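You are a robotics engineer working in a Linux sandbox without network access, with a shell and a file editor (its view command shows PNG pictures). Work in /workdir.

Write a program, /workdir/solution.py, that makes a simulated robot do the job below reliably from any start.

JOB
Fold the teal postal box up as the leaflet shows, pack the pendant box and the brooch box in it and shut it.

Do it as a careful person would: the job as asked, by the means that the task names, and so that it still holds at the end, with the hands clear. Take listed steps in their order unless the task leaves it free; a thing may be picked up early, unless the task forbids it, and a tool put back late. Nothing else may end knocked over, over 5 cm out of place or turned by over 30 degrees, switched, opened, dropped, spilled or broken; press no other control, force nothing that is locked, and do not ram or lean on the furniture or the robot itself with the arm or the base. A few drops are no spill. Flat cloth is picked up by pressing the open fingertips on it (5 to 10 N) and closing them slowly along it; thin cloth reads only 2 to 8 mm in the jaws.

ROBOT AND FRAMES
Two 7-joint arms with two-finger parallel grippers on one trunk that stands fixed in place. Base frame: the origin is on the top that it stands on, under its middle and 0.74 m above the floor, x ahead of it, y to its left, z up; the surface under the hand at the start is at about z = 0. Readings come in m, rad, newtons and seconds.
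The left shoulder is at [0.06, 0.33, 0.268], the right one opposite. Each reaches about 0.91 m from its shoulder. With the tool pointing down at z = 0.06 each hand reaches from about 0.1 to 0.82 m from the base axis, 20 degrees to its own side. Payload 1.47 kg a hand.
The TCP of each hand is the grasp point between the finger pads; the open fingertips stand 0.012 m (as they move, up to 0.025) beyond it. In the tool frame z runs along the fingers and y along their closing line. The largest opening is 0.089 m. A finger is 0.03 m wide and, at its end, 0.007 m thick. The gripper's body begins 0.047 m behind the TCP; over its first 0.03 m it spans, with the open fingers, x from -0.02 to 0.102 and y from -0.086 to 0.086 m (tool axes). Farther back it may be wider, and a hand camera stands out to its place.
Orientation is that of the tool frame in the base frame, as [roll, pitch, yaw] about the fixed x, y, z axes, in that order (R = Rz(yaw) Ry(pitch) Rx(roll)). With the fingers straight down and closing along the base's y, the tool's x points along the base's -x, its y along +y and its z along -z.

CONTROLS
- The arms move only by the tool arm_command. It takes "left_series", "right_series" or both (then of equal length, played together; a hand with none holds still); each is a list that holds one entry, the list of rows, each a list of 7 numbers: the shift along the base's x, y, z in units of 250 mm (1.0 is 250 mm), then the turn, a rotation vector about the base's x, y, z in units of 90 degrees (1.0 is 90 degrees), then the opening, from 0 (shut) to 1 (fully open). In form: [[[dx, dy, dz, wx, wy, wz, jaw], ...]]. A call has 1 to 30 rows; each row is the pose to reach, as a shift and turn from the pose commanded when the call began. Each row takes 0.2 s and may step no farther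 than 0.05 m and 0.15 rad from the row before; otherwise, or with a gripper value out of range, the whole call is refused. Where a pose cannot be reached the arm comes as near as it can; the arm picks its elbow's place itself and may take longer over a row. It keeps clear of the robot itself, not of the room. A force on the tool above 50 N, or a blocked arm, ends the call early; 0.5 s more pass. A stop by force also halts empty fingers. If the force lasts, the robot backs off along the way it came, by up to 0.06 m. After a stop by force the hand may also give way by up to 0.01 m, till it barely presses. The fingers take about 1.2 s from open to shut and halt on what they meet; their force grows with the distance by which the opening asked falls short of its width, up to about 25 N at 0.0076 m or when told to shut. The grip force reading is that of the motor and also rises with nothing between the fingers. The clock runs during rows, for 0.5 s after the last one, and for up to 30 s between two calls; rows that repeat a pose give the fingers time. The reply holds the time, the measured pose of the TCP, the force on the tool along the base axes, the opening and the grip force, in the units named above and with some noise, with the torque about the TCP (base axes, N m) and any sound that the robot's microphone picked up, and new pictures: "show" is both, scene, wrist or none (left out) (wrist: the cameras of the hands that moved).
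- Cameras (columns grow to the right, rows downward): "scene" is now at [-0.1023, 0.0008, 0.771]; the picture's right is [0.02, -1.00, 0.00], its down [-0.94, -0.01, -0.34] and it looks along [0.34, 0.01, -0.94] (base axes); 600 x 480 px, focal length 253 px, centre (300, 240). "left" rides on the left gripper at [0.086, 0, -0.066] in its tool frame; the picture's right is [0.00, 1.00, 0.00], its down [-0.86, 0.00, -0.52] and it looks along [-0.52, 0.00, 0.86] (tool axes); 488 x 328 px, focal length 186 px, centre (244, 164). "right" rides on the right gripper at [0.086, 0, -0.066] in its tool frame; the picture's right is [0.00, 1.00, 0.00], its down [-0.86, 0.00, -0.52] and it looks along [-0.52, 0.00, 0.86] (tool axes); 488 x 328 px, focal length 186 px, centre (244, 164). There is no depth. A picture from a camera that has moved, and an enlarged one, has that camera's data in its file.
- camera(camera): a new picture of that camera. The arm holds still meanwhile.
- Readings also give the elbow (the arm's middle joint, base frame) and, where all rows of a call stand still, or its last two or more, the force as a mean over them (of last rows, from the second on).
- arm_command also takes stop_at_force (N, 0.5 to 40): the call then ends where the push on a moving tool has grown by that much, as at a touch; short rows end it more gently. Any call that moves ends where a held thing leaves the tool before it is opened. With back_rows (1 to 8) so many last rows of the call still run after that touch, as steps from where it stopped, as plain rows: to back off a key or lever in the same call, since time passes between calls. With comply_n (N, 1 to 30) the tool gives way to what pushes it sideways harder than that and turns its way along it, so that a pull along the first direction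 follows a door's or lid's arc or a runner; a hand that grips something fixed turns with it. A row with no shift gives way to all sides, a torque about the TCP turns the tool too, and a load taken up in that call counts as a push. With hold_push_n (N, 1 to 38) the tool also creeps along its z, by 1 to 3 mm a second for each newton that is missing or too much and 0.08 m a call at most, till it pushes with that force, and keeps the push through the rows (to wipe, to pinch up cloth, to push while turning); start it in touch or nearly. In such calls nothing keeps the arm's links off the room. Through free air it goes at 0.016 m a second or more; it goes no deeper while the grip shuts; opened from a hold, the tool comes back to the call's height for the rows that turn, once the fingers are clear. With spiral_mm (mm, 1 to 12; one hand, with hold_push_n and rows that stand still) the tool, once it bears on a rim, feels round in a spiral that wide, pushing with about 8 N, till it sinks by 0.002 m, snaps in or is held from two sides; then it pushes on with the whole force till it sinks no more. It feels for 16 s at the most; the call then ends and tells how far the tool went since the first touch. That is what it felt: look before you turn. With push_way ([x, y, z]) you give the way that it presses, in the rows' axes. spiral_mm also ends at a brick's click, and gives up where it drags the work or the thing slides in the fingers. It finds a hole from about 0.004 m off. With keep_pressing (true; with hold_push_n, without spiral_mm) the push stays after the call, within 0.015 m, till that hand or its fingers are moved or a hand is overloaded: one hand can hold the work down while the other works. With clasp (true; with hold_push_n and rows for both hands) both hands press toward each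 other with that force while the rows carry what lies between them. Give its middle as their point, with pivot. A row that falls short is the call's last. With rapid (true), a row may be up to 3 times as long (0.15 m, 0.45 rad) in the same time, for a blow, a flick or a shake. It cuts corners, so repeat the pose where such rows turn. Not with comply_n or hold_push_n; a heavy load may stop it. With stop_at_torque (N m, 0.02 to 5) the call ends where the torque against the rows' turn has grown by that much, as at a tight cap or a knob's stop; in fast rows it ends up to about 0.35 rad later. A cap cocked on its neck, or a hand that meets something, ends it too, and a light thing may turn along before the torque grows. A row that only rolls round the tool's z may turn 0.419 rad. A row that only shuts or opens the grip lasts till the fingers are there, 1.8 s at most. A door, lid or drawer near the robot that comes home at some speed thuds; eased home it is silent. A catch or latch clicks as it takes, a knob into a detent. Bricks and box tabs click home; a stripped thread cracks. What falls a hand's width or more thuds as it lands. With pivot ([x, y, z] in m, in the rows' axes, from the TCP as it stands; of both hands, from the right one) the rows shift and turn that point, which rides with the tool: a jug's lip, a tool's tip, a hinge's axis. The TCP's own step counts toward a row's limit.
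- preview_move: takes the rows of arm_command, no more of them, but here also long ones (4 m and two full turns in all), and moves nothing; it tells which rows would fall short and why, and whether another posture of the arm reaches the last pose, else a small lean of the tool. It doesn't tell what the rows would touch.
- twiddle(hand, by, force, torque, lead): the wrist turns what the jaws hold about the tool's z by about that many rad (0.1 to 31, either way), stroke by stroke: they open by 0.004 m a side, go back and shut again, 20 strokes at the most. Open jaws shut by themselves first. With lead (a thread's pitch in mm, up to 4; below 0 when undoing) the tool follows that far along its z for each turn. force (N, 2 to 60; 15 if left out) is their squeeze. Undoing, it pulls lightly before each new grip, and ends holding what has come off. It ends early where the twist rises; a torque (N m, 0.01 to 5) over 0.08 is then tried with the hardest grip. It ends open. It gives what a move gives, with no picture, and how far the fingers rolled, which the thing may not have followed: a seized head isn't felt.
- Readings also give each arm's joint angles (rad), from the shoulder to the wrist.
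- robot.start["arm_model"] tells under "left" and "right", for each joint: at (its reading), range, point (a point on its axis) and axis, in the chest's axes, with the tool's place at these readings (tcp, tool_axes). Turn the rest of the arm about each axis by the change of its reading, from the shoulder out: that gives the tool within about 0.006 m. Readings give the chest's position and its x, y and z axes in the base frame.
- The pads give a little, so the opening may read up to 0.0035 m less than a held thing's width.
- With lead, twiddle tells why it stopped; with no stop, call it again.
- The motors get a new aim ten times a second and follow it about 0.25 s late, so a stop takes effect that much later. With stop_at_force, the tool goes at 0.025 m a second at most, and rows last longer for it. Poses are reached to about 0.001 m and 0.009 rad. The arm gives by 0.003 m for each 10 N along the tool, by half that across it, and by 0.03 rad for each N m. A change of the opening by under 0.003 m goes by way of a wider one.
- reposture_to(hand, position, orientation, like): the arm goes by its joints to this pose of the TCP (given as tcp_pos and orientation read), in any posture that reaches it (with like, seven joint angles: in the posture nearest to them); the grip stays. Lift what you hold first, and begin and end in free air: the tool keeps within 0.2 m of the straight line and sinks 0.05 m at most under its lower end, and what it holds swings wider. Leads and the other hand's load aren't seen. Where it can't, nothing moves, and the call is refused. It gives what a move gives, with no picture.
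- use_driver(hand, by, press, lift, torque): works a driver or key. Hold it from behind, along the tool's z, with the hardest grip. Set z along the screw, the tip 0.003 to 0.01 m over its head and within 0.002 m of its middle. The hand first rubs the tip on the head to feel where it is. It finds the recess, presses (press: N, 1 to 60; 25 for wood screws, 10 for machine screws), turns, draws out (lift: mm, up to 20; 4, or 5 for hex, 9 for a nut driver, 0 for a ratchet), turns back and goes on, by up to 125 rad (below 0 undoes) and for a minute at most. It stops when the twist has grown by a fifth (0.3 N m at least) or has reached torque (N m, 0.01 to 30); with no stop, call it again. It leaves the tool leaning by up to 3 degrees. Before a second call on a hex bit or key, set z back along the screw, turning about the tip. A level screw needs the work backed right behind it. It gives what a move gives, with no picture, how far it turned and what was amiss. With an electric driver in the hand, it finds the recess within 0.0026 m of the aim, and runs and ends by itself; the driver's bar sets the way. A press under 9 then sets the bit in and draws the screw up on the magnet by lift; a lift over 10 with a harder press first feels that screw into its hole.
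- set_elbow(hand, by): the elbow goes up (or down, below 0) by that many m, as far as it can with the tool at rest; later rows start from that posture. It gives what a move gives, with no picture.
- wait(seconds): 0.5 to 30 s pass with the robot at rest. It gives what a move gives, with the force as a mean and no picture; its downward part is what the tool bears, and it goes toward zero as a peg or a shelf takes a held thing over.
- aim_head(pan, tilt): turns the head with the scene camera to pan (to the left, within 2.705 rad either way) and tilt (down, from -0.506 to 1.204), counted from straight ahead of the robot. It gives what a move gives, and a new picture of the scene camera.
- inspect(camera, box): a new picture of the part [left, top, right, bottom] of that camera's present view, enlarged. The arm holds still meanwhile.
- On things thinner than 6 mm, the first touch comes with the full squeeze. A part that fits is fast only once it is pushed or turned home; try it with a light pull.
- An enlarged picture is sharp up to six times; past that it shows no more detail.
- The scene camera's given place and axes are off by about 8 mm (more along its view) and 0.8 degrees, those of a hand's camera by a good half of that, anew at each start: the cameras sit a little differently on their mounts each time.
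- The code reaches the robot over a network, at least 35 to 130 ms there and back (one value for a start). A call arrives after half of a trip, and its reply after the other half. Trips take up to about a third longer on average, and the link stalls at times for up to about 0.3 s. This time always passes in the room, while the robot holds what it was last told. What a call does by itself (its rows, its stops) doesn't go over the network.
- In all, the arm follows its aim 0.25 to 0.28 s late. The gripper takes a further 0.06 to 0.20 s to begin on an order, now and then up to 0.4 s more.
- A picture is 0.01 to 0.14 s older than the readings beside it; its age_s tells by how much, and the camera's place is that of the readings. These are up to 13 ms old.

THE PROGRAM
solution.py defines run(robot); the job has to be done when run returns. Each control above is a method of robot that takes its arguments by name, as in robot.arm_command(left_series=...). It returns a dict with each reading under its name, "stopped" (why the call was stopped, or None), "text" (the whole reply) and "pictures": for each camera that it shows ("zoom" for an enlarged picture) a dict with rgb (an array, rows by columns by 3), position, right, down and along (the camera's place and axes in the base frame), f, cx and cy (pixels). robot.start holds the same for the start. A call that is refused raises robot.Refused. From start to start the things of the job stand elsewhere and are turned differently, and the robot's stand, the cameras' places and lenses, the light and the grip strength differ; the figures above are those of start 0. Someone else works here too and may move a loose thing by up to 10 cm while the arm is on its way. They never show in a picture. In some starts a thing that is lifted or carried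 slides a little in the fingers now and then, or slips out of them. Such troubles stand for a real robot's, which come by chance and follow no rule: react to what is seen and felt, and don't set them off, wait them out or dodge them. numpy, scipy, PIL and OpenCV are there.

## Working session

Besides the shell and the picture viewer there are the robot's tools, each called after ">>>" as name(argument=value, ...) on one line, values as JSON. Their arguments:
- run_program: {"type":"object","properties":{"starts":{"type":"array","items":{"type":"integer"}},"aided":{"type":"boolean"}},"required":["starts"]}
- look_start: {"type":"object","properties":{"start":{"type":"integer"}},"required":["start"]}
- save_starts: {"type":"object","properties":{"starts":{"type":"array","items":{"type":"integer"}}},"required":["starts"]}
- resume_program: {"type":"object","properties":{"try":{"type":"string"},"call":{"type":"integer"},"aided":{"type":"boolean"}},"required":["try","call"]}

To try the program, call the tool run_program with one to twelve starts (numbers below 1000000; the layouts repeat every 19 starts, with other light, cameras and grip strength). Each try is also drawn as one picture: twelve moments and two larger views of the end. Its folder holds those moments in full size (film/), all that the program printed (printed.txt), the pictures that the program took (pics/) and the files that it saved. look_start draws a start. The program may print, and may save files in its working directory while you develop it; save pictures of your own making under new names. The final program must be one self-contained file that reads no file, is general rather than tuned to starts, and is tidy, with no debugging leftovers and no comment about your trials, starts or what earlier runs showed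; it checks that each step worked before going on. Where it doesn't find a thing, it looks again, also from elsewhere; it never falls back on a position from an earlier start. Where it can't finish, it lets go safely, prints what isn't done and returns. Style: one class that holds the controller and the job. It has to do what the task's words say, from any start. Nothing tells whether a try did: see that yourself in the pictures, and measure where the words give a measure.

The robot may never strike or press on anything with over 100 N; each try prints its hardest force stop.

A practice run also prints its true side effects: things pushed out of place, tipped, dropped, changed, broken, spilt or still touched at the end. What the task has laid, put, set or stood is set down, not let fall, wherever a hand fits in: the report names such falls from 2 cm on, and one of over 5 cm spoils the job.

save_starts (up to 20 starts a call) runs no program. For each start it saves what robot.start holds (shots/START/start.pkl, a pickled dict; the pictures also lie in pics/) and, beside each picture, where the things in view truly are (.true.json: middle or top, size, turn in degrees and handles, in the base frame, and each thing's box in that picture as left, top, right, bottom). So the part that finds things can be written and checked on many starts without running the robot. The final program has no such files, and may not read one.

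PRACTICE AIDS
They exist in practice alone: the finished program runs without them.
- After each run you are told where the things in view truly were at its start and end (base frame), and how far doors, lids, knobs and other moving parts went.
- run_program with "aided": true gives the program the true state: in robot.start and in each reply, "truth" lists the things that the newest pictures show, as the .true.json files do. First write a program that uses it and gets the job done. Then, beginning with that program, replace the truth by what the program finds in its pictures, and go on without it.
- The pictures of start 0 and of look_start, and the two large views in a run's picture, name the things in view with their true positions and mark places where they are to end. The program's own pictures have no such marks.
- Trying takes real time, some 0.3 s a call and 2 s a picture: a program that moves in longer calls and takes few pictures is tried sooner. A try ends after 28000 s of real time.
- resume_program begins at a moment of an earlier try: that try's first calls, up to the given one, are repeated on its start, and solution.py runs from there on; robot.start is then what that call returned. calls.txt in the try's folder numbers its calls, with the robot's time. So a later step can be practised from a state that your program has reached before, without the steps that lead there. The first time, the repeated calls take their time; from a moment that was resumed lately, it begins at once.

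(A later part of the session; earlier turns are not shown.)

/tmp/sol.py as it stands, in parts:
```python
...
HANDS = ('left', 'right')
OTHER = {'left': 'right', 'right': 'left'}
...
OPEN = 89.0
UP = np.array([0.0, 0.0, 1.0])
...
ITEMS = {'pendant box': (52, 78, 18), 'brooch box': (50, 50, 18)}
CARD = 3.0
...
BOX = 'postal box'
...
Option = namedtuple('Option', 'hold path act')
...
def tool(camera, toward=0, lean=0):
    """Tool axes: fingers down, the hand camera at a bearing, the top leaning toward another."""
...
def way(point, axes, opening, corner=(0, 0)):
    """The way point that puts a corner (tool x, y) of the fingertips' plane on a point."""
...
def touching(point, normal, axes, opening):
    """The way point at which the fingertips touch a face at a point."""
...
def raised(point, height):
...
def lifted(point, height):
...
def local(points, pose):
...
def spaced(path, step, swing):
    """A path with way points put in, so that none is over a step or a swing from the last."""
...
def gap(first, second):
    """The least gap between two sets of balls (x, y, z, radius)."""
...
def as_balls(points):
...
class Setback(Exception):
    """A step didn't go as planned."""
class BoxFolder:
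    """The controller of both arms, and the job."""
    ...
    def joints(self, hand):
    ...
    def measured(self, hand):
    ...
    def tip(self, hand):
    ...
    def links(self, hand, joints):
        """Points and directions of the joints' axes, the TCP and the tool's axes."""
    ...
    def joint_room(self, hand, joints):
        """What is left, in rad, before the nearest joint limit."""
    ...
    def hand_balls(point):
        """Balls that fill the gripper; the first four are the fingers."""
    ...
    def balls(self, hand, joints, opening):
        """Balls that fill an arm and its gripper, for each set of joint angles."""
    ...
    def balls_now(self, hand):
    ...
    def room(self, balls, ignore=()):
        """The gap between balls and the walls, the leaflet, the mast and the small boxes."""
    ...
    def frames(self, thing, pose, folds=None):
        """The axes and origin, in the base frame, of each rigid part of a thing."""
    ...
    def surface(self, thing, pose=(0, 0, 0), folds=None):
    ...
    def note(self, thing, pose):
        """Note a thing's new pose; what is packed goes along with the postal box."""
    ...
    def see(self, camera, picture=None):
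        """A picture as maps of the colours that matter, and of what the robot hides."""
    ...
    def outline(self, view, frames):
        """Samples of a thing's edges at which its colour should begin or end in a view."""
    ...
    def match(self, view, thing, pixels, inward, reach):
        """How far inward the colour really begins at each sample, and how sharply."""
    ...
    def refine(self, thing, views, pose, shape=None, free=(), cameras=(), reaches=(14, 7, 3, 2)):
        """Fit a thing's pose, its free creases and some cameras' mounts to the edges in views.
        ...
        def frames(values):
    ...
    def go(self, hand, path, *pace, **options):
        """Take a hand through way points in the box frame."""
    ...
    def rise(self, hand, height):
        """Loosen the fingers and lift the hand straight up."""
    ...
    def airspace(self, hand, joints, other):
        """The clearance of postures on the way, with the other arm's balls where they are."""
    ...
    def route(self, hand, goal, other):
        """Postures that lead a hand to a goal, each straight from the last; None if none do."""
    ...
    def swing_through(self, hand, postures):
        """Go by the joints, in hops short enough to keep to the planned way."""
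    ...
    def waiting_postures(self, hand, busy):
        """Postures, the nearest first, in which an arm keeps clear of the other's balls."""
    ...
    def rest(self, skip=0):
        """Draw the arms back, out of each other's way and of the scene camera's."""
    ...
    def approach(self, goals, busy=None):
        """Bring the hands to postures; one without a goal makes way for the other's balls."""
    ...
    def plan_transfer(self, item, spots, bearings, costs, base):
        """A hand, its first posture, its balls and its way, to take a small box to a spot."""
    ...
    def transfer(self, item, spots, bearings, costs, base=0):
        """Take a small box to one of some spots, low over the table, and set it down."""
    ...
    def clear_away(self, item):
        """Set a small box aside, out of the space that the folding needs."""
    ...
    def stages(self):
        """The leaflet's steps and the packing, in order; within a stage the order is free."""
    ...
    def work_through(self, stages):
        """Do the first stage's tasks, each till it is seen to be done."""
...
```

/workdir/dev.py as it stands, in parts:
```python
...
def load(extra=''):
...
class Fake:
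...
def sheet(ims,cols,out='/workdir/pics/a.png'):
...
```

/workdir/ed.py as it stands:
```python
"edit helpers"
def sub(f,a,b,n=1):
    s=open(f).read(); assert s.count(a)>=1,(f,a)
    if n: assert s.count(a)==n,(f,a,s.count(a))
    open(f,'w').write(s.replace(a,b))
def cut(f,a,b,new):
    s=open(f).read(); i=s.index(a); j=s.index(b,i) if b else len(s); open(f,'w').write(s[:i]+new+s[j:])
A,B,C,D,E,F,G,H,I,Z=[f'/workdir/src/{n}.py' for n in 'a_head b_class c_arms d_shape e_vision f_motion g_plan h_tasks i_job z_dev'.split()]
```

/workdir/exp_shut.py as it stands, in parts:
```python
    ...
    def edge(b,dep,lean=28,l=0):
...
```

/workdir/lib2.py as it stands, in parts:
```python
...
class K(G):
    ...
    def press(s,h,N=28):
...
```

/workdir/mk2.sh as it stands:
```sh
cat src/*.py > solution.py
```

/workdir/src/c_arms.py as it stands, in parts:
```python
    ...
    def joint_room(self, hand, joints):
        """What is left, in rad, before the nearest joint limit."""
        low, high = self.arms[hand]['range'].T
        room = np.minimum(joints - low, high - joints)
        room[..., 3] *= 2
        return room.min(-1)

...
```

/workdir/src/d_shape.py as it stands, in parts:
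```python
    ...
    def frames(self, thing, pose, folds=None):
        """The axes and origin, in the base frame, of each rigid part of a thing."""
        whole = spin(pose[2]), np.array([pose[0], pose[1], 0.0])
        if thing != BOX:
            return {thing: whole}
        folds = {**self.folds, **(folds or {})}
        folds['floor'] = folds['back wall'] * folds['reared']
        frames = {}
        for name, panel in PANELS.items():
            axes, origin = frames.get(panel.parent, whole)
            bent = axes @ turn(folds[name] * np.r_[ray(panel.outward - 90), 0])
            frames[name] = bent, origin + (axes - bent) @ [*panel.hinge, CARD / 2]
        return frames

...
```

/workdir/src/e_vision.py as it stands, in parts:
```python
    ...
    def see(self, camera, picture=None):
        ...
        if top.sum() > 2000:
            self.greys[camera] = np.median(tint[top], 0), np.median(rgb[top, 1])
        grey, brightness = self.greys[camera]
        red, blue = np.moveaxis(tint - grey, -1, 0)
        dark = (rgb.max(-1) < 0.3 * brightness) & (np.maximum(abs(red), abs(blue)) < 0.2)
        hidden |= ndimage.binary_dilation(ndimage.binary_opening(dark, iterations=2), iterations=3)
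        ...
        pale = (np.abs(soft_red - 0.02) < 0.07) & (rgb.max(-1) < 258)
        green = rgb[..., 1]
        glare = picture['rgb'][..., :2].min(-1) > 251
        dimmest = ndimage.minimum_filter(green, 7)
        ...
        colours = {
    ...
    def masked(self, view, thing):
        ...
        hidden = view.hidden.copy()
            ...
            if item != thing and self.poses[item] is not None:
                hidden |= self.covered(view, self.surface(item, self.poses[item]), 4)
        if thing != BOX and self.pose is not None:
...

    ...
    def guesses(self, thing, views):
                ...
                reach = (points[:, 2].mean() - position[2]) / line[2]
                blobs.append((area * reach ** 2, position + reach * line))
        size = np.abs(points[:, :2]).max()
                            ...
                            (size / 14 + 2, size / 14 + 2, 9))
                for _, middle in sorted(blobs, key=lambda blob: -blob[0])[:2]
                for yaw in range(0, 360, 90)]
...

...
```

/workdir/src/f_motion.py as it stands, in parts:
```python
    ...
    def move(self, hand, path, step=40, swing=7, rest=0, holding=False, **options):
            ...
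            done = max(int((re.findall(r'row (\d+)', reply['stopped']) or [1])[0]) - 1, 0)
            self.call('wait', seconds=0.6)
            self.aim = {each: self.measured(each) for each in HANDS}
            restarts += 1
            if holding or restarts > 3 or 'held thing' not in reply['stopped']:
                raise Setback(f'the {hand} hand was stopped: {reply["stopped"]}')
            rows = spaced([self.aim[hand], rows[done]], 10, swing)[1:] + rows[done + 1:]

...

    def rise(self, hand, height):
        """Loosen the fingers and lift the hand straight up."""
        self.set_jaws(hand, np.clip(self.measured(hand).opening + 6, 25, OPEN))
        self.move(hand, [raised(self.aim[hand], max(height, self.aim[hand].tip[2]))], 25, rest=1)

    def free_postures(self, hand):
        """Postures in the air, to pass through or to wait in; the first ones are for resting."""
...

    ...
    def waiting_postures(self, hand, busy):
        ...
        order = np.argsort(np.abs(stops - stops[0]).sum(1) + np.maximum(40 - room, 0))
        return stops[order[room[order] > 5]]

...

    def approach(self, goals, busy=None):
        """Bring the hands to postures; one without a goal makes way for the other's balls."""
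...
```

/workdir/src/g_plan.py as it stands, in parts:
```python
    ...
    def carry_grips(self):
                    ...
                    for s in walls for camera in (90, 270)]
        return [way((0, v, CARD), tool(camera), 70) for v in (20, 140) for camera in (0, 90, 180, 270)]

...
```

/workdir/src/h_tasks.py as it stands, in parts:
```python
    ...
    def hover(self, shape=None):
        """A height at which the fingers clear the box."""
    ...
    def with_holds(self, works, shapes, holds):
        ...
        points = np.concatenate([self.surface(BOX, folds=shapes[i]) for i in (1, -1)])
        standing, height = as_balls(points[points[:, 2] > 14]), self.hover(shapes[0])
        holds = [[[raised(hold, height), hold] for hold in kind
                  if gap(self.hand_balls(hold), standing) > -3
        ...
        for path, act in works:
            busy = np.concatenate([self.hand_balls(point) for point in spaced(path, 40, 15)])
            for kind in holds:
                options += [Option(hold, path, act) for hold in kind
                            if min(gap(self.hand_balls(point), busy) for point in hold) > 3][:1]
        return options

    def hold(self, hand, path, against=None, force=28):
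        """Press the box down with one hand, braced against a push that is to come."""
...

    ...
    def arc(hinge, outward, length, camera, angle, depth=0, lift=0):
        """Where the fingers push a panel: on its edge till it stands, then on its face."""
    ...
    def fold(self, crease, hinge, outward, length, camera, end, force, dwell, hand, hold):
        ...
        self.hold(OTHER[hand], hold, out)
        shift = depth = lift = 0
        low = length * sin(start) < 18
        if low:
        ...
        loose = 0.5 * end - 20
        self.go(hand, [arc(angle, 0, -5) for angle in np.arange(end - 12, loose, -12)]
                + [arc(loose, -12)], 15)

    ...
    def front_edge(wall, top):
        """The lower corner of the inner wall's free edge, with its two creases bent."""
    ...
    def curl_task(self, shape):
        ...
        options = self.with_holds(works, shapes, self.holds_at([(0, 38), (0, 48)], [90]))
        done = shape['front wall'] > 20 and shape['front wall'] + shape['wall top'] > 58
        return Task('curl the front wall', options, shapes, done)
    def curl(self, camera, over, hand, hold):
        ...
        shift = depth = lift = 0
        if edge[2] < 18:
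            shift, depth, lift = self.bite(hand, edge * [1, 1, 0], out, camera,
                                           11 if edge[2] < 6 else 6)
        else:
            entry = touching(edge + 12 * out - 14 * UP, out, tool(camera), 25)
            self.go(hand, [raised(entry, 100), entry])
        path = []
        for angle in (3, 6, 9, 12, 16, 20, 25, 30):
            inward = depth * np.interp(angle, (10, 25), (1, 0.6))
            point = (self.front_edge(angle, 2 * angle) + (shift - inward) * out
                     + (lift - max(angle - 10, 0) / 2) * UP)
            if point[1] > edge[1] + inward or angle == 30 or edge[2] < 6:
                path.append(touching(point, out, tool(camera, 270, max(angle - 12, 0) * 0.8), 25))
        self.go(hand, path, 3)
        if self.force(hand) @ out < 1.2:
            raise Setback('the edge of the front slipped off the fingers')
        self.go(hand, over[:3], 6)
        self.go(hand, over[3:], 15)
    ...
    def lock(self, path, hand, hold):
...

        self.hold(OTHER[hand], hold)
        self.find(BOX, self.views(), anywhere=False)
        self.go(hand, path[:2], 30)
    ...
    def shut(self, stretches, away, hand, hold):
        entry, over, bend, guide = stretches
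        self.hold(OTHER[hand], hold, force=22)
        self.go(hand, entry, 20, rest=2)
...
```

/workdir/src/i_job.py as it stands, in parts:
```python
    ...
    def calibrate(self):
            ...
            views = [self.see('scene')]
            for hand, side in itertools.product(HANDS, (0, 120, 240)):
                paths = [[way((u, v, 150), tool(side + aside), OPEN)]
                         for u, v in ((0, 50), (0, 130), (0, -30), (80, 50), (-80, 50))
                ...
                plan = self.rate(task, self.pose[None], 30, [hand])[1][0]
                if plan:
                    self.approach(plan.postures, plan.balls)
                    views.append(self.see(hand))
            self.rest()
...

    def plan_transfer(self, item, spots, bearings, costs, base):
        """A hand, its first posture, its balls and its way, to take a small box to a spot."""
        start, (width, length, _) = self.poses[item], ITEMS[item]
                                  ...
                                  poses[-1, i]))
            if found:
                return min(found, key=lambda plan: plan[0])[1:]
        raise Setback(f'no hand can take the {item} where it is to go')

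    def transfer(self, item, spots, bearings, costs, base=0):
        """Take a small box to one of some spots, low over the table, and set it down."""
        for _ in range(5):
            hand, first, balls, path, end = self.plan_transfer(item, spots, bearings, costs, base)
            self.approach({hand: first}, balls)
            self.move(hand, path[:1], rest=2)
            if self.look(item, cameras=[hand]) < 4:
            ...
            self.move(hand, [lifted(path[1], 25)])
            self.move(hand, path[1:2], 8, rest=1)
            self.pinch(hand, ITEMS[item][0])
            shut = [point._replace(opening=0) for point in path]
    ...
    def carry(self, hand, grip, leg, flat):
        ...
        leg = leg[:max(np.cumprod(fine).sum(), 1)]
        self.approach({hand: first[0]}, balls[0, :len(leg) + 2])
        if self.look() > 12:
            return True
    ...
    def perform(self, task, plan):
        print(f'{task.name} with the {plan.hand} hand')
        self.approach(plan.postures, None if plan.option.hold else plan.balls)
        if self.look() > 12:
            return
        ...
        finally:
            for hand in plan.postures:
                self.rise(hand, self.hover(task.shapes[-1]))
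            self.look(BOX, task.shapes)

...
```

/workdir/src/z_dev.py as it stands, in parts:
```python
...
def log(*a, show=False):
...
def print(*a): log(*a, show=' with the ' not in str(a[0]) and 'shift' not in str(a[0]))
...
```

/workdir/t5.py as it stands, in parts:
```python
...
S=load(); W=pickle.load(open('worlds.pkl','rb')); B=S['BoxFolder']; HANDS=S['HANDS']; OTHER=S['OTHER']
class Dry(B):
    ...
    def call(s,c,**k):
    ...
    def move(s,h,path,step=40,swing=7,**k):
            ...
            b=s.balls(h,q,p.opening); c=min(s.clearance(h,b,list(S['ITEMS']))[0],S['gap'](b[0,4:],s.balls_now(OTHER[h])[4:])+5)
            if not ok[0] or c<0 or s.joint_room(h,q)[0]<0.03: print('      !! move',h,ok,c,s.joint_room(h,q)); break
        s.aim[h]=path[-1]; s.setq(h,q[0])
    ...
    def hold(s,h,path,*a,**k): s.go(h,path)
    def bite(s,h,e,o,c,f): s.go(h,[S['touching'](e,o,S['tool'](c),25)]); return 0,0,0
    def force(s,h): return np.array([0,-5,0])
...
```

```bash
cd /workdir; grep -c STOP runs/054*/printed.txt; grep -i "stop" runs/054*/printed.txt | head -5 | cut -c1-200; python - <<'EOF'
from ed import *
cut(H,"    def hold(self","    def bite(",'''    def hold(self, hand, path, against=None, force=28, steady=False):
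        """Press the box down with one hand, braced against a push that is to come.

        A steady hold is kept by the robot's force control, so that it outlasts a stop.
        """
        self.go(hand, path[:1])
        self.go(hand, [lifted(path[-1], 8)], 14)
        depth = force / 7
        for _ in range(4):
            self.go(hand, [lifted(path[-1], -depth)], 4, rest=2)
            lack = force - self.force(hand)[2]
            if abs(lack) < 3:
                break
            depth += np.clip(lack / max((force - lack) / depth, 2.5), -3, 6)
        pinned = self.measured(hand).tip
        if lack > 0.3 * force or abs(pinned[2] - path[-1].tip[2]) > 7:
            raise Setback(f'the {hand} hand does not hold the box down')
        if against is not None:
            brace = np.clip((self.force(hand) + 6 * against) * [1, 1, 0] / 1.3, -10, 10)
            self.go(hand, [path[-1]._replace(tip=path[-1].tip + brace - 1.2 * depth * UP)], 2, rest=2)
            self.note(BOX, self.pose + (self.measured(hand).tip - pinned) * [1, 1, 0])
        if steady:
            self.move(hand, [self.aim[hand]], rest=3, hold_push_n=force, keep_pressing=True,
                      push_way=[0, 0, -1])

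''')
sub(F,'''            self.call('wait', seconds=0.6)
            self.aim = {each: self.measured(each) for each in HANDS}
            restarts += 1
            if holding or restarts > 3 or 'held thing' not in reply['stopped']:
                raise Setback(f'the {hand} hand was stopped: {reply["stopped"]}')
''','''            helper, press = OTHER[hand], self.aim[OTHER[hand]]
            self.call('wait', seconds=0.6)
            self.aim = {each: self.measured(each) for each in HANDS}
            restarts += 1
            if holding or restarts > 3 or 'held thing' not in reply['stopped']:
                raise Setback(f'the {hand} hand was stopped: {reply["stopped"]}')
            # A stop relaxes both arms, so a hand that held the box down has to press anew.
            if press.tip[2] < self.aim[helper].tip[2] - 2 and self.force(helper)[2] < 10:
                self.move(helper, [press], 5)
''')
cut(F,"    def rise(","    def free_postures",'''    def rise(self, hand, height):
        """Loosen the fingers and lift the hand straight up."""
        loose = self.aim[hand]._replace(opening=np.clip(self.aim[hand].opening + 6, 25, OPEN))
        self.move(hand, [lifted(loose, 1), raised(loose, max(height, loose.tip[2]))], 25, rest=1)

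''')
sub(H,"        self.hold(OTHER[hand], hold)\n        self.find","        self.hold(OTHER[hand], hold, steady=True)\n        self.find")
sub(H,"hold, force=22)","hold, force=22, steady=True)")
sub(H,'''        self.go(hand, [arc(angle, 0, -5) for angle in np.arange(end - 12, loose, -12)]
                + [arc(loose, -12)], 15)''','''        back = [arc(angle, 0, -5) for angle in np.arange(end - 12, loose, -12)] + [arc(loose, -12)]
        self.go(hand, [point._replace(opening=30) for point in back], 15)''')
cut(H,"        shift = depth = lift = 0\n        if edge[2] < 18:","        self.go(hand, over[:3]",'''        if edge[2] < 18:
            path = []
            shift, depth, lift = self.bite(hand, edge * [1, 1, 0], out, camera,
                                           11 if edge[2] < 6 else 6)
        else:
            shift, depth, lift = 0, 0, -8
            path = [touching(edge + far * out + lift * UP, out, tool(camera), 25)
                    for far in (12, -5)]
            self.go(hand, [raised(path[0], 100), path[0]])
        for angle in (3, 6, 9, 12, 16, 20, 25, 30):
            point = self.front_edge(angle, 2 * angle)
            if point[1] > edge[1] + 6 or edge[2] < 6:
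                point += ((shift - depth * np.interp(angle, (10, 25), (1, 0.6))) * out
                          + (lift - max(angle - 10, 0) / 2) * UP)
                path.append(touching(point, out, tool(camera, 270, max(angle - 12, 0) * 0.8), 25))
        self.go(hand, path, 3)
''')
sub(H,"done = shape['front wall'] > 20 and shape['front wall'] + shape['wall top'] > 58","done = shape['front wall'] > 9 and shape['front wall'] + shape['wall top'] > 55")
EOF
sh mk2.sh; cat > /tmp/x.py <<'EOF'
import sys; sys.path.insert(0,'/workdir'); import os; os.chdir('/workdir')
sys.argv=['x','99']
src=open('t5.py').read().split("for n in [int")[0]; exec(src); globals().update({k:v for k,v in S.items() if k not in('print','__name__')})
oa=Dry.approach
def ap(s,goals,busy=None):
    try: oa(s,goals,busy)
    except Setback as e:
        h=next(iter(goals)); o=OTHER[h]; print(e,h,goals[h],'tip',s.links(h,goals[h][None])[2])
        b=busy[...,4:,:].reshape(-1,4); st=s.stops[o]
        a=s.airspace(o,st,b[:5]); g2=gap(s.balls(o,st,OPEN)[:,4:],b); m=np.minimum(a,g2); i=np.argsort(-m)[:4]
        print(len(st),m[i],a[i],g2[i],s.links(o,st[i])[2])
        bb=s.balls(o,st[i[:1]],OPEN)[0]; print('per ball',[round(float(gap(bb[k:k+1],b))) for k in range(4,17)])
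        print('own airspace',s.airspace(h,goals[h][None],bb))
        raise
Dry.approach=ap
for n in (1,17,13):
    Dry.n=0; g=Dry(Fake(n)); g.t0=time.time(); g.__dict__.update(W[n]); g.rest()
    try:
        for it in ITEMS: g.clear_away(it)
    except Setback as e: print(n,it)
EOF
export OMP_NUM_THREADS=1 OPENBLAS_NUM_THREADS=1; python /tmp/x.py
```

```text
0
the arms find no way past each other left [1.6 0.3 0.  2.  0.  0.8 2.2] tip [[  46.  -183.   116.7]]
216 [16.6 16.6 15.6 12.3] [117.5  30.9  30.9  30.9] [16.6 16.6 15.6 12.3] [[290.1  68.5 442. ]
 [240.1 -18.1 442. ]
 [240.1 -18.1 442. ]
 [240.1 -18.1 442. ]]
per ball [17, 18, 37, 99, 117, 152, 200, 181, 160, 145, 162, 170, 133]
own airspace [16.6]
1 pendant box
the right arm cannot make way left [ 1.6  0.3  0.   1.9 -0.   0.9  3. ] tip [[  43.  -206.   116.7]]
216 [-2. -2. -2. -2.] [29.  95.3 10.  29. ] [-2. -2. -2. -2.] [[240.  -18.2 442. ]
 [290.   68.4 342. ]
 [240.  -18.2 342. ]
 [240.  -18.2 442. ]]
per ball [-2, 26, 57, 128, 151, 179, 210, 209, 207, 184, 190, 190, 147]
own airspace [-2.]
17 pendant box
the left arm cannot make way right [ 1.5  0.4  0.   1.9 -0.   0.9 -2.9] tip [[ 85.  215.  117.3]]
216 [-10.3 -12.2 -12.2 -12.2] [137.1  77.  177.   77. ] [-10.3 -12.2 -12.2 -12.2] [[290.1 -68.3 442. ]
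 [217.4 762.4 342. ]
 [217.4 762.4 442. ]
 [217.4 762.4 342. ]]
per ball [23, 16, 16, 78, 100, 106, 163, 164, 142, 126, 137, 155, 122]
own airspace [14.5]
13 brooch box
```

>>> run_program(starts=[18], aided=true)

```text
start 18: the program ran to its end; ended at 921 s after 571 calls; force stops 0; side effects: none; picture: runs/058_start18/film.png
truly, at the start (base frame, m): teal postal box middle [0.188, -0.045, 0.002], turned 101.0 degrees; pendant box middle [0.24, -0.261, 0.009], turned -153.0 degrees; teal postal box inside top [0.186, -0.045, 0.003], turned 101.0 degrees; brooch box middle [0.301, 0.28, 0.009], turned 22.0 degrees; teal postal box left front ear middle [0.297, -0.135, 0.002], turned to -0.0 degrees (shut 90.0, open 0.0); teal postal box inner wall middle [0.324, -0.018, 0.002], turned to -0.0 degrees (shut 90.0, open 0.0); teal postal box right front ear middle [0.255, 0.079, 0.002], turned to -0.0 degrees (shut 90.0, open 0.0); teal postal box wall top middle [0.299, -0.023, 0.002], turned to -0.0 degrees (shut 90.0, open 0.0); teal postal box front wall middle [0.273, -0.028, 0.002], turned to -0.0 degrees (shut 90.0, open 0.0); teal postal box left side middle [0.209, -0.152, 0.002], turned to 0.0 degrees (shut 90.0, open 0.0); teal postal box right side middle [0.167, 0.062, 0.002], turned to 0.0 degrees (shut 90.0, open 0.0); teal postal box left back ear middle [0.125, -0.169, 0.002], turned to 0.0 degrees (shut 90.0, open 0.0); teal postal box back wall middle [0.103, -0.062, 0.002], turned to -0.0 degrees (shut 90.0, open 0.0); teal postal box right back ear middle [0.082, 0.045, 0.002], turned to 0.0 degrees (shut 90.0, open 0.0)
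truly, at the end (base frame, m): teal postal box inside top [0.318, 0.053, 0.003], turned 171.0 degrees; teal postal box wall top middle [0.328, 0.115, 0.047], turned to 82.1 degrees (shut 90.0, open 0.0); teal postal box front wall middle [0.328, 0.118, 0.024], turned to 89.4 degrees (shut 90.0, open 0.0); teal postal box inner wall middle [0.327, 0.111, 0.025], turned to 96.9 degrees (shut 90.0, open 0.0); teal postal box lid flap middle [0.326, 0.107, 0.026], turned to 85.7 degrees (shut 90.0, open 0.0); teal postal box lid middle [0.317, 0.048, 0.045], turned to 93.8 degrees (shut 90.0, open 0.0); teal postal box right side middle [0.232, 0.069, 0.024], turned to 89.6 degrees (shut 90.0, open 0.0); teal postal box left lid wing middle [0.397, 0.037, 0.029], turned to 94.0 degrees (shut 90.0, open 0.0); teal postal box left side middle [0.404, 0.041, 0.024], turned to 89.4 degrees (shut 90.0, open 0.0); teal postal box back wall middle [0.307, -0.01, 0.024], turned to 87.3 degrees (shut 90.0, open 0.0)
truly, parts that move: teal postal box left front ear turns from 90 (shut) to 0 (open) degrees: -0 at the start, -7.1 to 143.1 on the way, 89.6 at the end; teal postal box inner wall turns from 90 (shut) to 0 (open) degrees: -0 at the start, -0 to 108.3 on the way, 96.9 at the end; teal postal box right front ear turns from 90 (shut) to 0 (open) degrees: -0 at the start, -6.2 to 139.9 on the way, 89.6 at the end; teal postal box wall top turns from 90 (shut) to 0 (open) degrees: -0 at the start, -0 to 98.1 on the way, 82.1 at the end; teal postal box front wall turns from 90 (shut) to 0 (open) degrees: -0 at the start, -0 to 90.6 on the way, 89.4 at the end; teal postal box left side turns from 90 (shut) to 0 (open) degrees: 0 at the start, 0 to 137.9 on the way, 89.4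 at the end; teal postal box right side turns from 90 (shut) to 0 (open) degrees: 0 at the start, 0 to 137.4 on the way, 89.6 at the end; teal postal box left back ear turns from 90 (shut) to 0 (open) degrees: 0 at the start, -7.1 to 167.3 on the way, 89.4 at the end
  setback: the fingers closed to 0 mm, not to 50 mm
The postal box is folded, packed and shut.
```

View /workdir/runs/058_start18/film.png

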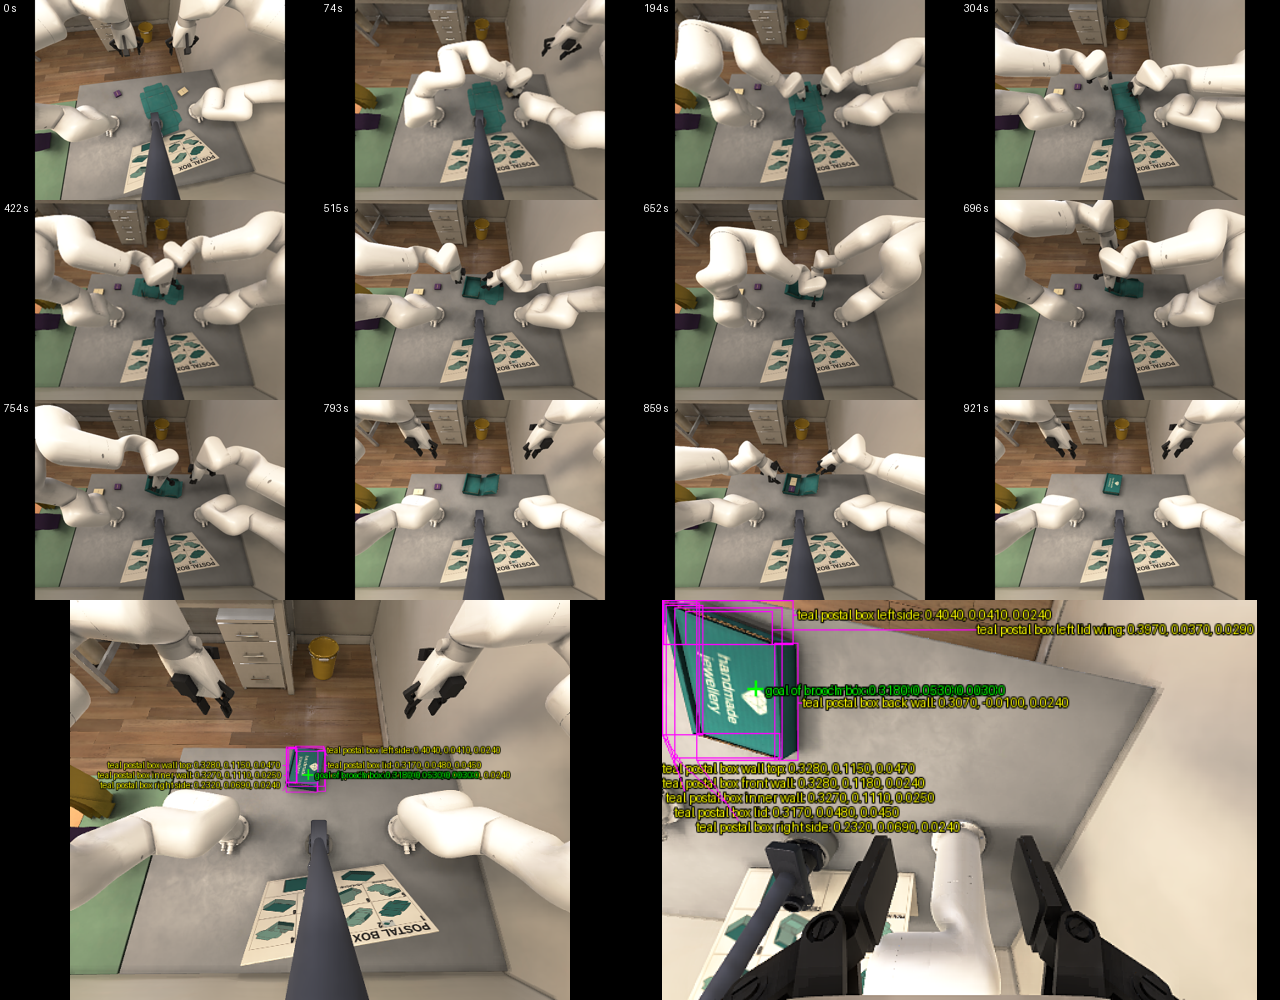

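```bash
cd /workdir; cp solution.py old/sol_058_ok.py; cp -r src old/src_058; sed -n '/curl/,$p' runs/058*/log.txt | cut -c1-130; grep -c STOP runs/058*/log.txt
```

```text
curl the front wall with the left hand
   [265] postal  q0.73 288,59,172 err 0.1 -0.1 -0.3
   [286] postal  q0.65 288,58,172 err -0.1 0.4 -0.3 fw=28 wt=45(44)
lock the front wall with the left hand
   [292] postal  q0.68 287,59,172 err 0.4 -0.2 -0.2
   [300] postal  q0.67 288,59,172 err 0.3 0.1 -0.3
   ! 308 heard: click, click
   [313] postal  q0.80 287,59,172 err 0.2 -0.0 -0.3 fw=91(89) wt=86(81) iw=95(98) ls=91(89) lfe=90 rs=90 rfe=90
fold the back wall with the left hand
   [318] postal  q0.83 288,58,172 err -0.5 1.2 -0.4
      peek bw=84
   [340] postal  q0.83 288,59,171 err -0.3 1.2 -0.5 bw=34
fold the left wing with the left hand
   [348] postal  q0.81 288,61,172 err 0.1 -0.6 -0.2 wt=90(81)
      peek lw=170 wt=81
   [371] postal  q0.75 288,59,172 tilt34 err -0.1 0.1 -0.2 lw=98(96) reared
fold the right wing with the left hand
   [381] postal  q0.72 289,59,172 tilt34 err -1.1 0.6 -0.5 reared
      peek rw=170
   [403] postal  q0.71 289,59,171 tilt34 err -2.3 0.1 -0.7 rw=96 reared
   [404] pendant q0.96 256,504,1 err 5.2 5.0 0.6
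   [405] brooch  q0.98 303,352,-0 err 3.2 1.3 -0.2
   shift from [289.  59. 171.] to [314.  59. 171.]
   [413] postal  q0.77 288,59,172 tilt34 err -0.7 0.3 -0.5 wt=91(81) reared
   [422] postal  q0.78 314,58,171 tilt34 err 1.4 -0.1 0.4 wt=91(81) reared
fold the flap with the right hand
   [432] postal  q0.83 315,59,171 tilt34 err 0.1 -0.7 0.3 wt=91(81) reared
      peek fl=95 wt=81
   [456] postal  q0.88 315,58,171 tilt34 err -0.0 -0.1 0.2 wt=91(81) fl=56(51) reared
set the body down with the left hand
   [462] postal  q0.83 317,58,171 tilt34 err -1.8 0.1 -0.3 wt=89(81) reared
   [471] postal  q0.73 317,56,170 err -0.6 0.4 0.1 wt=91(81)
pack the pendant box with the left hand
   [476] postal  q0.80 317,55,170 err -0.6 1.6 0.1 wt=91(81) lfe=82?
   [481] pendant q0.99 251,500,0 err -0.1 1.2 0.1
   [485] pendant q0.32 250,500,-0 err -0.5 1.3 -0.2
   [492] pendant q0.84 251,501,1 err -0.2 2.0 0.7
   [497] pendant q0.99 251,500,0 err -0.4 1.2 0.2
   [508] pendant q0.72 348,50,-99 err 2.4 0.4 0.9
   [512] postal  q0.72 317,57,170 err -0.5 0.3 -0.8 wt=90(81)
pack the brooch box with the left hand
   [517] postal  q0.71 317,56,170 err -1.0 0.7 -0.8 wt=89(81)
   [522] brooch  q0.74 298,350,0 err -2.2 -1.2 0.0
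   [526] brooch  q0.74 298,350,-0 err -2.2 -1.4 -0.1
   [537] brooch  q0.95 270,63,-11 err -7.4 0.1 -0.6
   [541] postal  q0.75 317,56,170 err -0.4 1.0 -0.8 wt=89(81)
shut the lid with the right hand
   [546] postal  q0.75 316,56,170 err 0.7 0.7 -0.5 wt=90(81)
      peek fl=86 lid=94 bw=87
   [568] postal  q0.87 318,54,171 err 0.3 1.2 -0.4 wt=92(82) bw=89(87) lid=91(94) fl=87 lbe=81? rfe=82?
The postal box is folded, packed and shut.
0
```

```bash
cd /workdir; sed -n '1,22p' runs/058*/log.txt | cut -c1-130; sed -n '/^[67][0-9] /p' runs/058*/trace.txt; cat > pic.py <<'EOF'
"pic.py RUN call... -> pics/a.png sheet of the pictures taken at those calls"
import glob,sys,cv2
from dev import sheet
def pics(run):
    d=glob.glob(f'/workdir/runs/{int(run):03d}_*')[0]; L=open(d+'/calls.txt').read().split('\n')
    P=sorted(glob.glob(d+'/pics/*.png'),key=lambda p:int(p.split('/')[-1].split('_')[0]))[3:]
    C=[int(l.split()[0]) for l in L if 'camera' in l or 'aim_head' in l]
    return dict(zip(C,P))
if __name__=='__main__':
    M=pics(sys.argv[1]); ims=[cv2.imread(M[int(c)])[...,::-1] for c in sys.argv[2:]]
    sheet(ims,min(len(ims),2 if len(ims)==4 else 3))
EOF
python pic.py 58 485 537
```

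```text
   [1] postal  q0.76 198,-42,102 err 0.8 -10.6 0.6
   [1] pendant q0.99 256,-262,25 err 15.6 -0.8 -1.6
   [1] brooch  q0.99 319,293,21 err 18.5 12.7 -0.7
   [34] calibra q0.88 188,-45,101 err -0.3 0.0 0.0
   [36] pendant q0.99 241,-262,25 err 0.8 -1.2 -1.7
   [42] pendant q0.78 240,-260,28 err -0.4 0.6 0.7
   [46] pendant q0.78 239,-261,28 err -0.8 0.4 0.7
   [58] pendant q0.99 251,500,0 err -0.5 1.1 0.1
   [59] brooch  q0.98 305,282,21 err 3.6 1.7 -0.8
   [65] brooch  q0.85 302,278,22 err 1.1 -1.8 -0.0
   [69] brooch  q0.74 302,278,22 err 1.2 -2.0 -0.5
   [75] brooch  q0.55 224,257,23 err 1.0 -2.1 0.5
  setback: the fingers closed to 0 mm, not to 50 mm
   [76] brooch  q0.98 226,260,22 err 2.7 1.1 0.4
   [83] brooch  q0.76 224,257,22 err 0.8 -2.0 0.4
   [94] brooch  q0.81 300,349,-0 err -0.2 -1.7 -0.1
fold the left side with the right hand
   [108] postal  q0.83 188,-45,101 err -0.2 -0.4 -0.0
      peek ls=138
   [134] postal  q0.85 187,-42,101 err -0.3 -0.4 -0.6 ls=84(81)
fold the right side with the left hand
   [140] postal  q0.81 187,-42,101 err 0.0 -0.0 -0.6
64 l [ 298.6 -177.4  100.4] w74 [0.3 1.2 0.4] [ 0.4 -0.3  0.3]
68 l [ 295.7 -174.   100.3] w74 [-0.3  0.2  0. ] [-0.1 -0.3  0.2]
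70 l [ 296.  -173.5   28.6] w74 [ 0.4  0.  -0.4] [-0.2 -0.1 -0.4]
71 l [ 296.6 -173.1    3.6] w74 [-0.1 -0.1  1.4] [-0.9  0.1  0.5]
72 l [ 296.5 -173.5    3.1] w0 [ 0.4 -0.2  0.3] [ 0.7 -0.1 -0.1]
73 l [ 295.5 -173.5  100.1] w25 [-0.7 -0.2 -0.2] [-0.6  0.4  0.2]
74 l [ 295.6 -173.1  100.1] w89 [-0.1  0.7  0.3] [0.8 0.6 0.3]
```

View /workdir/pics/a.png

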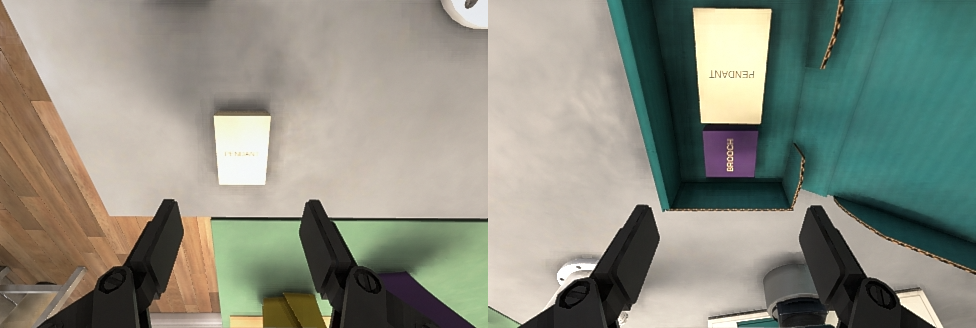

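```bash
cd /workdir; cat >> pic.py <<'EOF'
def picture(run,c):
    import json
    p=pics(run)[c]; j=json.load(open(p[:-3]+'json')); j['rgb']=cv2.imread(p)[...,::-1].copy(); return p.split('_')[-1][:-4],j
EOF
cat > /tmp/x.py <<'EOF'
import sys; sys.path.insert(0,'/workdir')
from dev import *; from pic import *
S=load(); globals().update(S); W=pickle.load(open('/workdir/worlds.pkl','rb'))
g=BoxFolder(Fake(18)); g.__dict__.update(W[18]); cam,p=picture(58,485); v=g.see(cam,p)
c=v.colours['pendant box']; print(g.greys[cam])
print(p['rgb'][150,208:222].T, c[150,208:222]); print(p['rgb'][150,262:276].T,c[150,262:276]);print(p['rgb'][105:120,240].T,c[105:120,240])
v=v._replace(hidden=v.hidden&False); f=g.refine('pendant box',[v],np.array([250,500,0.])); print(f[:2])
n,pt,px,inw=g.outline(v,g.frames('pendant box',f.pose)); sh,r=g.match(v,'pendant box',px,inw,2); print(np.c_[px,sh,r][::5].T)
EOF
python /tmp/x.py
```

```text
(array([ 0.1, -0.1], dtype=float32), np.float32(184.17447))
[[169 166 163 160 154 154 152 148 248 250 247 246 246 246]
 [159 157 154 151 143 143 141 140 244 251 249 249 249 249]
 [148 146 143 139 133 132 129 124 226 237 240 241 241 241]] [0. 0. 0. 0. 0. 0. 0. 0. 0. 0. 0. 0. 0. 0.]
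[[246 245 245 244 248 247 153 158 164 168 176 179 181 183]
 [249 248 249 248 251 245 145 147 152 156 163 167 169 171]
 [247 246 247 248 250 242 137 136 140 143 150 154 156 157]] [0. 0. 0. 0. 0. 0. 0. 0. 0. 0. 0. 0. 0. 0.]
[[ 97  93  89  89  81  81  98 111 121 117 131 249 248 245 245]
 [ 92  88  84  84  76  74  89  99 108 104 122 246 250 248 248]
 [ 87  83  78  79  70  66  74  80  85  81  97 220 222 219 219]] [0.  0.  0.  0.  0.  0.1 0.5 0.8 0.9 1.  0.6 0.2 0.1 0.2 0.2]
(np.float64(0.3188405797101449), array([252.4, 502.1,  -0. ]))
[[220.3 237.  253.7 265.7 266.9 268.3 269.8 263.  244.  225.  213.8 215.3 216.7 218. ]
 [185.7 185.8 185.8 181.6 166.5 149.8 131.1 111.1 111.  111.  126.8 146.  163.1 178.5]
 [ -1.8   1.4  -1.8  -1.8  -2.   -1.8  -1.2   0.2  -0.1   0.   -1.5  -1.8  -0.    0. ]
 [  0.    0.7   0.    0.    0.1   0.    0.1   0.7   0.7   0.7   0.2   0.    0.8   0.4]]
```

```bash
cd /workdir; python - <<'EOF'
from ed import *
cut(E,"        green = rgb[..., 1]\n","        cream =","        glare = np.clip((rgb[..., :2].min(-1) - max(212, brightness + 20)) / 28, 0, 1)\n")
sub(E,"self.surface(item, self.poses[item]), 4)","self.surface(item, self.poses[item]), 2)")
sub(E,"                blobs.append((area * reach ** 2, position + reach * line))","                share = area * (reach / view.f) ** 2 / np.ptp(points[:, :2], axis=0).prod()\n                blobs.append((abs(np.log(share)), position + reach * line))")
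sub(E,"key=lambda blob: -blob[0])[:2]","key=lambda blob: blob[0])[:3]")
sub(D,'''        if thing != BOX:
            return {thing: whole}
''','''        if thing != BOX:
            on_floor = self.pose is not None and (abs(local(whole[1], self.pose)) < 64).all()
            return {thing: (whole[0], whole[1] + on_floor * CARD * UP)}
''')
sub(G,"for v in (20, 140) for camera in (0, 90, 180, 270)]","for v in (-100, 30, 160)\n                for camera in (0, 90, 180, 270)]")
sub(I,'''            for hand, side in itertools.product(HANDS, (0, 120, 240)):
                paths = [[way((u, v, 150), tool(side + aside), OPEN)]''','''            for hand, (side, height) in itertools.product(HANDS, ((0, 80), (120, 240), (240, 140))):
                paths = [[way((u, v, height), tool(side + aside), OPEN)]''')
sub(I,'''    def plan_transfer(self, item, spots, bearings, costs, base):
        """A hand, its first posture, its balls and its way, to take a small box to a spot."""''','''    def transfer_plans(self, item, spots, bearings, costs, base):
        """Plans, the best first, to take a small box to a spot: hand, posture, balls, way, end."""''')
cut(I,"            if found:\n","    def transfer(",'''            yield from (plan[1:] for plan in sorted(found, key=lambda plan: plan[0])[:2])

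''')
cut(I,"            hand, first, balls, path, end = self.plan","            self.move(hand, path[:1], rest=2)",'''            for hand, first, balls, path, end in self.transfer_plans(item, spots, bearings, costs, base):
                if self.approach({hand: first}, balls):
                    break
            else:
                raise Setback(f'no hand can take the {item} where it is to go')
''')
sub(I,"            self.move(hand, path[1:2], 8, rest=1)\n","            self.move(hand, path[1:2], 5, rest=1, stop_at_force=15)\n")
sub(I,'''                if plan:
                    self.approach(plan.postures, plan.balls)
''','''                if plan and self.approach(plan.postures, plan.balls):
''')
sub(I,"        self.approach({hand: first[0]}, balls[0, :len(leg) + 2])\n","        if not self.approach({hand: first[0]}, balls[0, :len(leg) + 2]):\n            return False\n")
sub(I,"        self.approach(plan.postures, None if plan.option.hold else plan.balls)\n","        if not self.approach(plan.postures, plan.balls):\n            raise Setback('the arms find no way past each other')\n")
cut(F,"    def approach(",None,'''    def approach(self, goals, busy):
        """Bring the hands to postures, if they can; one without keeps clear of the busy balls."""
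        choices = [goals]
        for afresh in (False, True):
            for hand in set(HANDS) - set(goals):
                waiting = self.waiting_postures(hand, busy)
                choices = [{**goals, hand: posture} for posture in waiting[:36:6]]
            if afresh and choices:
                self.rest()
            for choice, (first, second) in itertools.product(choices, (HANDS, HANDS[::-1])):
                early = self.route(first, choice[first], self.balls_now(second))
                there = self.balls(first, choice[first][None], self.aim[first].opening)[0]
                late = None if early is None else self.route(second, choice[second], there)
                if late is not None:
                    self.swing_through(first, early)
                    self.swing_through(second, late)
                    return True
        return False

''')
sub(F,"        return stops[order[room[order] > 5]]","        return stops[order[room[order] > 10]]")
s=open('t5.py').read()
s=s.replace("if not ok[0] or c<0 or s.joint_room(h,q)[0]<0.03: print('      !! move',h,ok,c,s.joint_room(h,q)); break","if not ok[0] or c<-3 or s.joint_room(h,q)[0]<0.03: print('      !! move',h,ok,c,q,p.tip); break")
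open('t5.py','w').write(s)
EOF
export OMP_NUM_THREADS=1 OPENBLAS_NUM_THREADS=1; sh mk2.sh; (timeout 570 python t5.py 1 13 11 > /tmp/d1.txt 2>&1 &) ; timeout 570 python t5.py 17 8 12 > /tmp/d2.txt 2>&1 ; sleep 45; cat /tmp/d1.txt /tmp/d2.txt | uniq -c
```

```text
      1 ===== 1 [224.5  26.8  85.3]
      1     pendant box [  46. -183.  -55.] -> [300. 500. -45.]
      1     brooch box [260. 249.  34.] -> [300. 350.  45.]
      1    shift from [224.  27.  85.] to [299.  52. 175.]
      1       !! move right [ True] -28.563493077073872 [[ 0.8 -0.6 -0.   2.9  0.9  0.5  1.6]] [292.6 -31.1 164.2]
      1    shift from [299.  52. 175.] to [274. 202. 175.]
     12   setback: the arms find no way past each other
      1    FAILED could not pack the pendant box and pack the brooch box 89s
      1 ===== 13 [172.9  -9.5 117.4]
      1     pendant box [ 266. -277.   63.] -> [300. 500.  45.]
      1     brooch box [  85.  215. -108.] -> [ 250.  350. -135.]
      1    shift from [173.  -9. 117.] to [223.  16. 127.]
      1    shift from [223.  16. 127.] to [ 248. -134.   27.]
      1       !! move left [False] 79.50915452666973 [[ 1.  -0.3 -0.   2.8 -1.4 -0.1 -1.8]] [209.7 -60.6 164.2]
      1    shift from [ 248. -134.   27.] to [ 273. -234.   27.]
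      1    DONE 257 54s
      1 ===== 17 [240.6  84.2  86.7]
      1     pendant box [  43. -206.  168.] -> [ 350. -350.  135.]
      1     brooch box [200. 361.  67.] -> [350. 300.  45.]
      1    shift from [241.  84.  87.] to [266. -66.  47.]
      1    shift from [266. -66.  47.] to [291. -16.   7.]
      1    DONE 257 38s
      1 ===== 8 [152.1  21.9  91.8]
      1     pendant box [ 259. -191.    3.] -> [300. 500.  90.]
      1     brooch box [220. 236.  -8.] -> [250. 350.   0.]
      1    shift from [152.  22.  92.] to [202.  22.  92.]
      1    shift from [194.  22.  92.] to [219. -28.  82.]
      1    shift from [219. -28.  82.] to [ 219. -128.   42.]
      1    shift from [ 219. -128.   42.] to [ 269. -153.   12.]
      1    shift from [ 269. -153.   12.] to [ 269. -253.   12.]
      1    DONE 275 73s
      1 ===== 12 [188.  -33.7  79. ]
      1       !! move left [False] 62.483414 [[ 1.2  1.   0.   0.8 -0.   1.3 -0.3]] [ 300. -350.  100.]
      1       !! move left [False] 62.040977 [[ 1.2  1.1  0.   0.7 -0.   1.4 -0.3]] [ 300. -350.  100.]
      1     pendant box [ 259. -233. -169.] -> [ 300. -350. -180.]
      1     brooch box [243. 183.  29.] -> [300. 450.  45.]
      1    shift from [188. -34.  79.] to [288.  -9.   9.]
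      1    shift from [288.  -9.   9.] to [ 288. -109.   19.]
      1       !! move left [False] 76.30136108398438 [[ 1.  -0.5  0.2  2.9  0.9  0.1  2.2]] [261.  -30.1 164.2]
      1    shift from [ 288. -109.   19.] to [288. -34.  -1.]
      1    DONE 252 51s
```

```bash
cd /workdir; python - <<'EOF'
from ed import *
sub(H,"        standing, height = as_balls(points[points[:, 2] > 14]), self.hover(shapes[0])\n","        standing = as_balls(points[points[:, 2] > 14])\n        height = max(self.hover(shapes[i]) for i in (0, -1))\n")
sub(H,'''            busy = np.concatenate([self.hand_balls(point) for point in spaced(path, 40, 15)])
            for kind in holds:
                options += [Option(hold, path, act) for hold in kind
                            if min(gap(self.hand_balls(point), busy) for point in hold) > 3][:1]
''','''            busy = np.array([self.hand_balls(point) for point in spaced(path, 40, 15)])
            for kind in holds:
                options += [Option(hold, path, act) for hold in kind
                            if gap(self.hand_balls(hold[1]), busy).min() > 3
                            and gap(self.hand_balls(hold[0]), busy[[0, -1]]).min() > 3][:1]
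''')
sub(I,'''            for hand in plan.postures:
                self.rise(hand, self.hover(task.shapes[-1]))
''','''            self.rise(plan.hand, plan.option.path[-1].tip[2])
            if plan.option.hold:
                self.rise(OTHER[plan.hand], plan.option.hold[0].tip[2])
''')
EOF
cat > /tmp/x.py <<'EOF'
import sys; sys.path.insert(0,'/workdir'); import os; os.chdir('/workdir')
sys.argv=['x','99']
src=open('t5.py').read().split("for n in [int")[0]; exec(src); globals().update({k:v for k,v in S.items() if k not in('print','__name__')})
oa=Dry.approach
def ap(s,goals,busy=None):
    r=oa(s,goals,busy)
    if not r:
        h=next(iter(goals)); o=OTHER[h]; print(h,goals,'tip',s.links(h,goals[h][None])[2],s.pose)
        w=s.waiting_postures(o,busy); print(len(w))
        print('own airspace',s.airspace(h,goals[h][None],s.balls_now(o)),s.airspace(h,goals[h][None],s.balls_now(o)+[0,0,2000,0]))
        raise SystemExit
    return r
Dry.approach=ap
g=Dry(Fake(1)); print(g.arms['left']['range'].T)
q=np.zeros((20,7)); q[:,3]=np.linspace(0,1,20); P=g.links('left',q)[0]; print(np.linalg.norm(P[:,5]-P[:,1],axis=1))
for n in (1,):
    Dry.n=0; g=Dry(Fake(n)); g.t0=time.time(); g.__dict__.update(W[n]); g.rest()
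    for it in ITEMS: g.clear_away(it)
    st=g.stages()
    while st: g.work_through(st); st.pop(0)
EOF
export OMP_NUM_THREADS=1 OPENBLAS_NUM_THREADS=1; python /tmp/x.py
```

```text
[[-3.1 -2.  -3.1 -0.1 -3.1 -1.7 -3.1]
 [ 3.1  2.1  3.1  3.2  3.1  3.1  3.1]]
[636.  639.2 641.9 644.2 646.  647.4 648.3 648.8 648.8 648.4 647.6 646.3 644.6 642.4 639.8 636.7 633.2 629.2 624.9 620.1]
left {'left': array([1.6, 0.3, 0. , 2. , 0. , 0.8, 2.2])} tip [[  46.  -183.   116.7]] [224.5  26.8  85.3]
4
own airspace [-64.1] [24.6]
```

```bash
cd /workdir; python - <<'EOF'
from ed import *
sub(C,'''        """What is left, in rad, before the nearest joint limit."""
        low, high = self.arms[hand]['range'].T
        room = np.minimum(joints - low, high - joints)
        room[..., 3] *= 2
''','''        """What is left, in rad, before the nearest joint limit or a stretched elbow."""
        low, high = self.arms[hand]['range'].T
        room = np.minimum(joints - low, high - joints)
        room[..., 3] = 2 * np.minimum(room[..., 3], joints[..., 3] - 0.82)
''')
EOF
sed -i 's/    if not r:/    if not r and s.folds["left side"]>0:/' /tmp/x.py; export OMP_NUM_THREADS=1 OPENBLAS_NUM_THREADS=1; python /tmp/x.py | tail -n +4
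```

```text
   shift from [224.  27.  85.] to [249. -73.  55.]
   shift from [249. -73.  55.] to [ 299. -298.    5.]
      !! move right [ True] -11.043159951369148 [[ 0.5 -0.3 -0.4  2.7 -0.2  0.8  1.7]] [ 386.1 -290.2  100. ]
   shift from [ 299. -298.    5.] to [ 299. -198.   15.]
```

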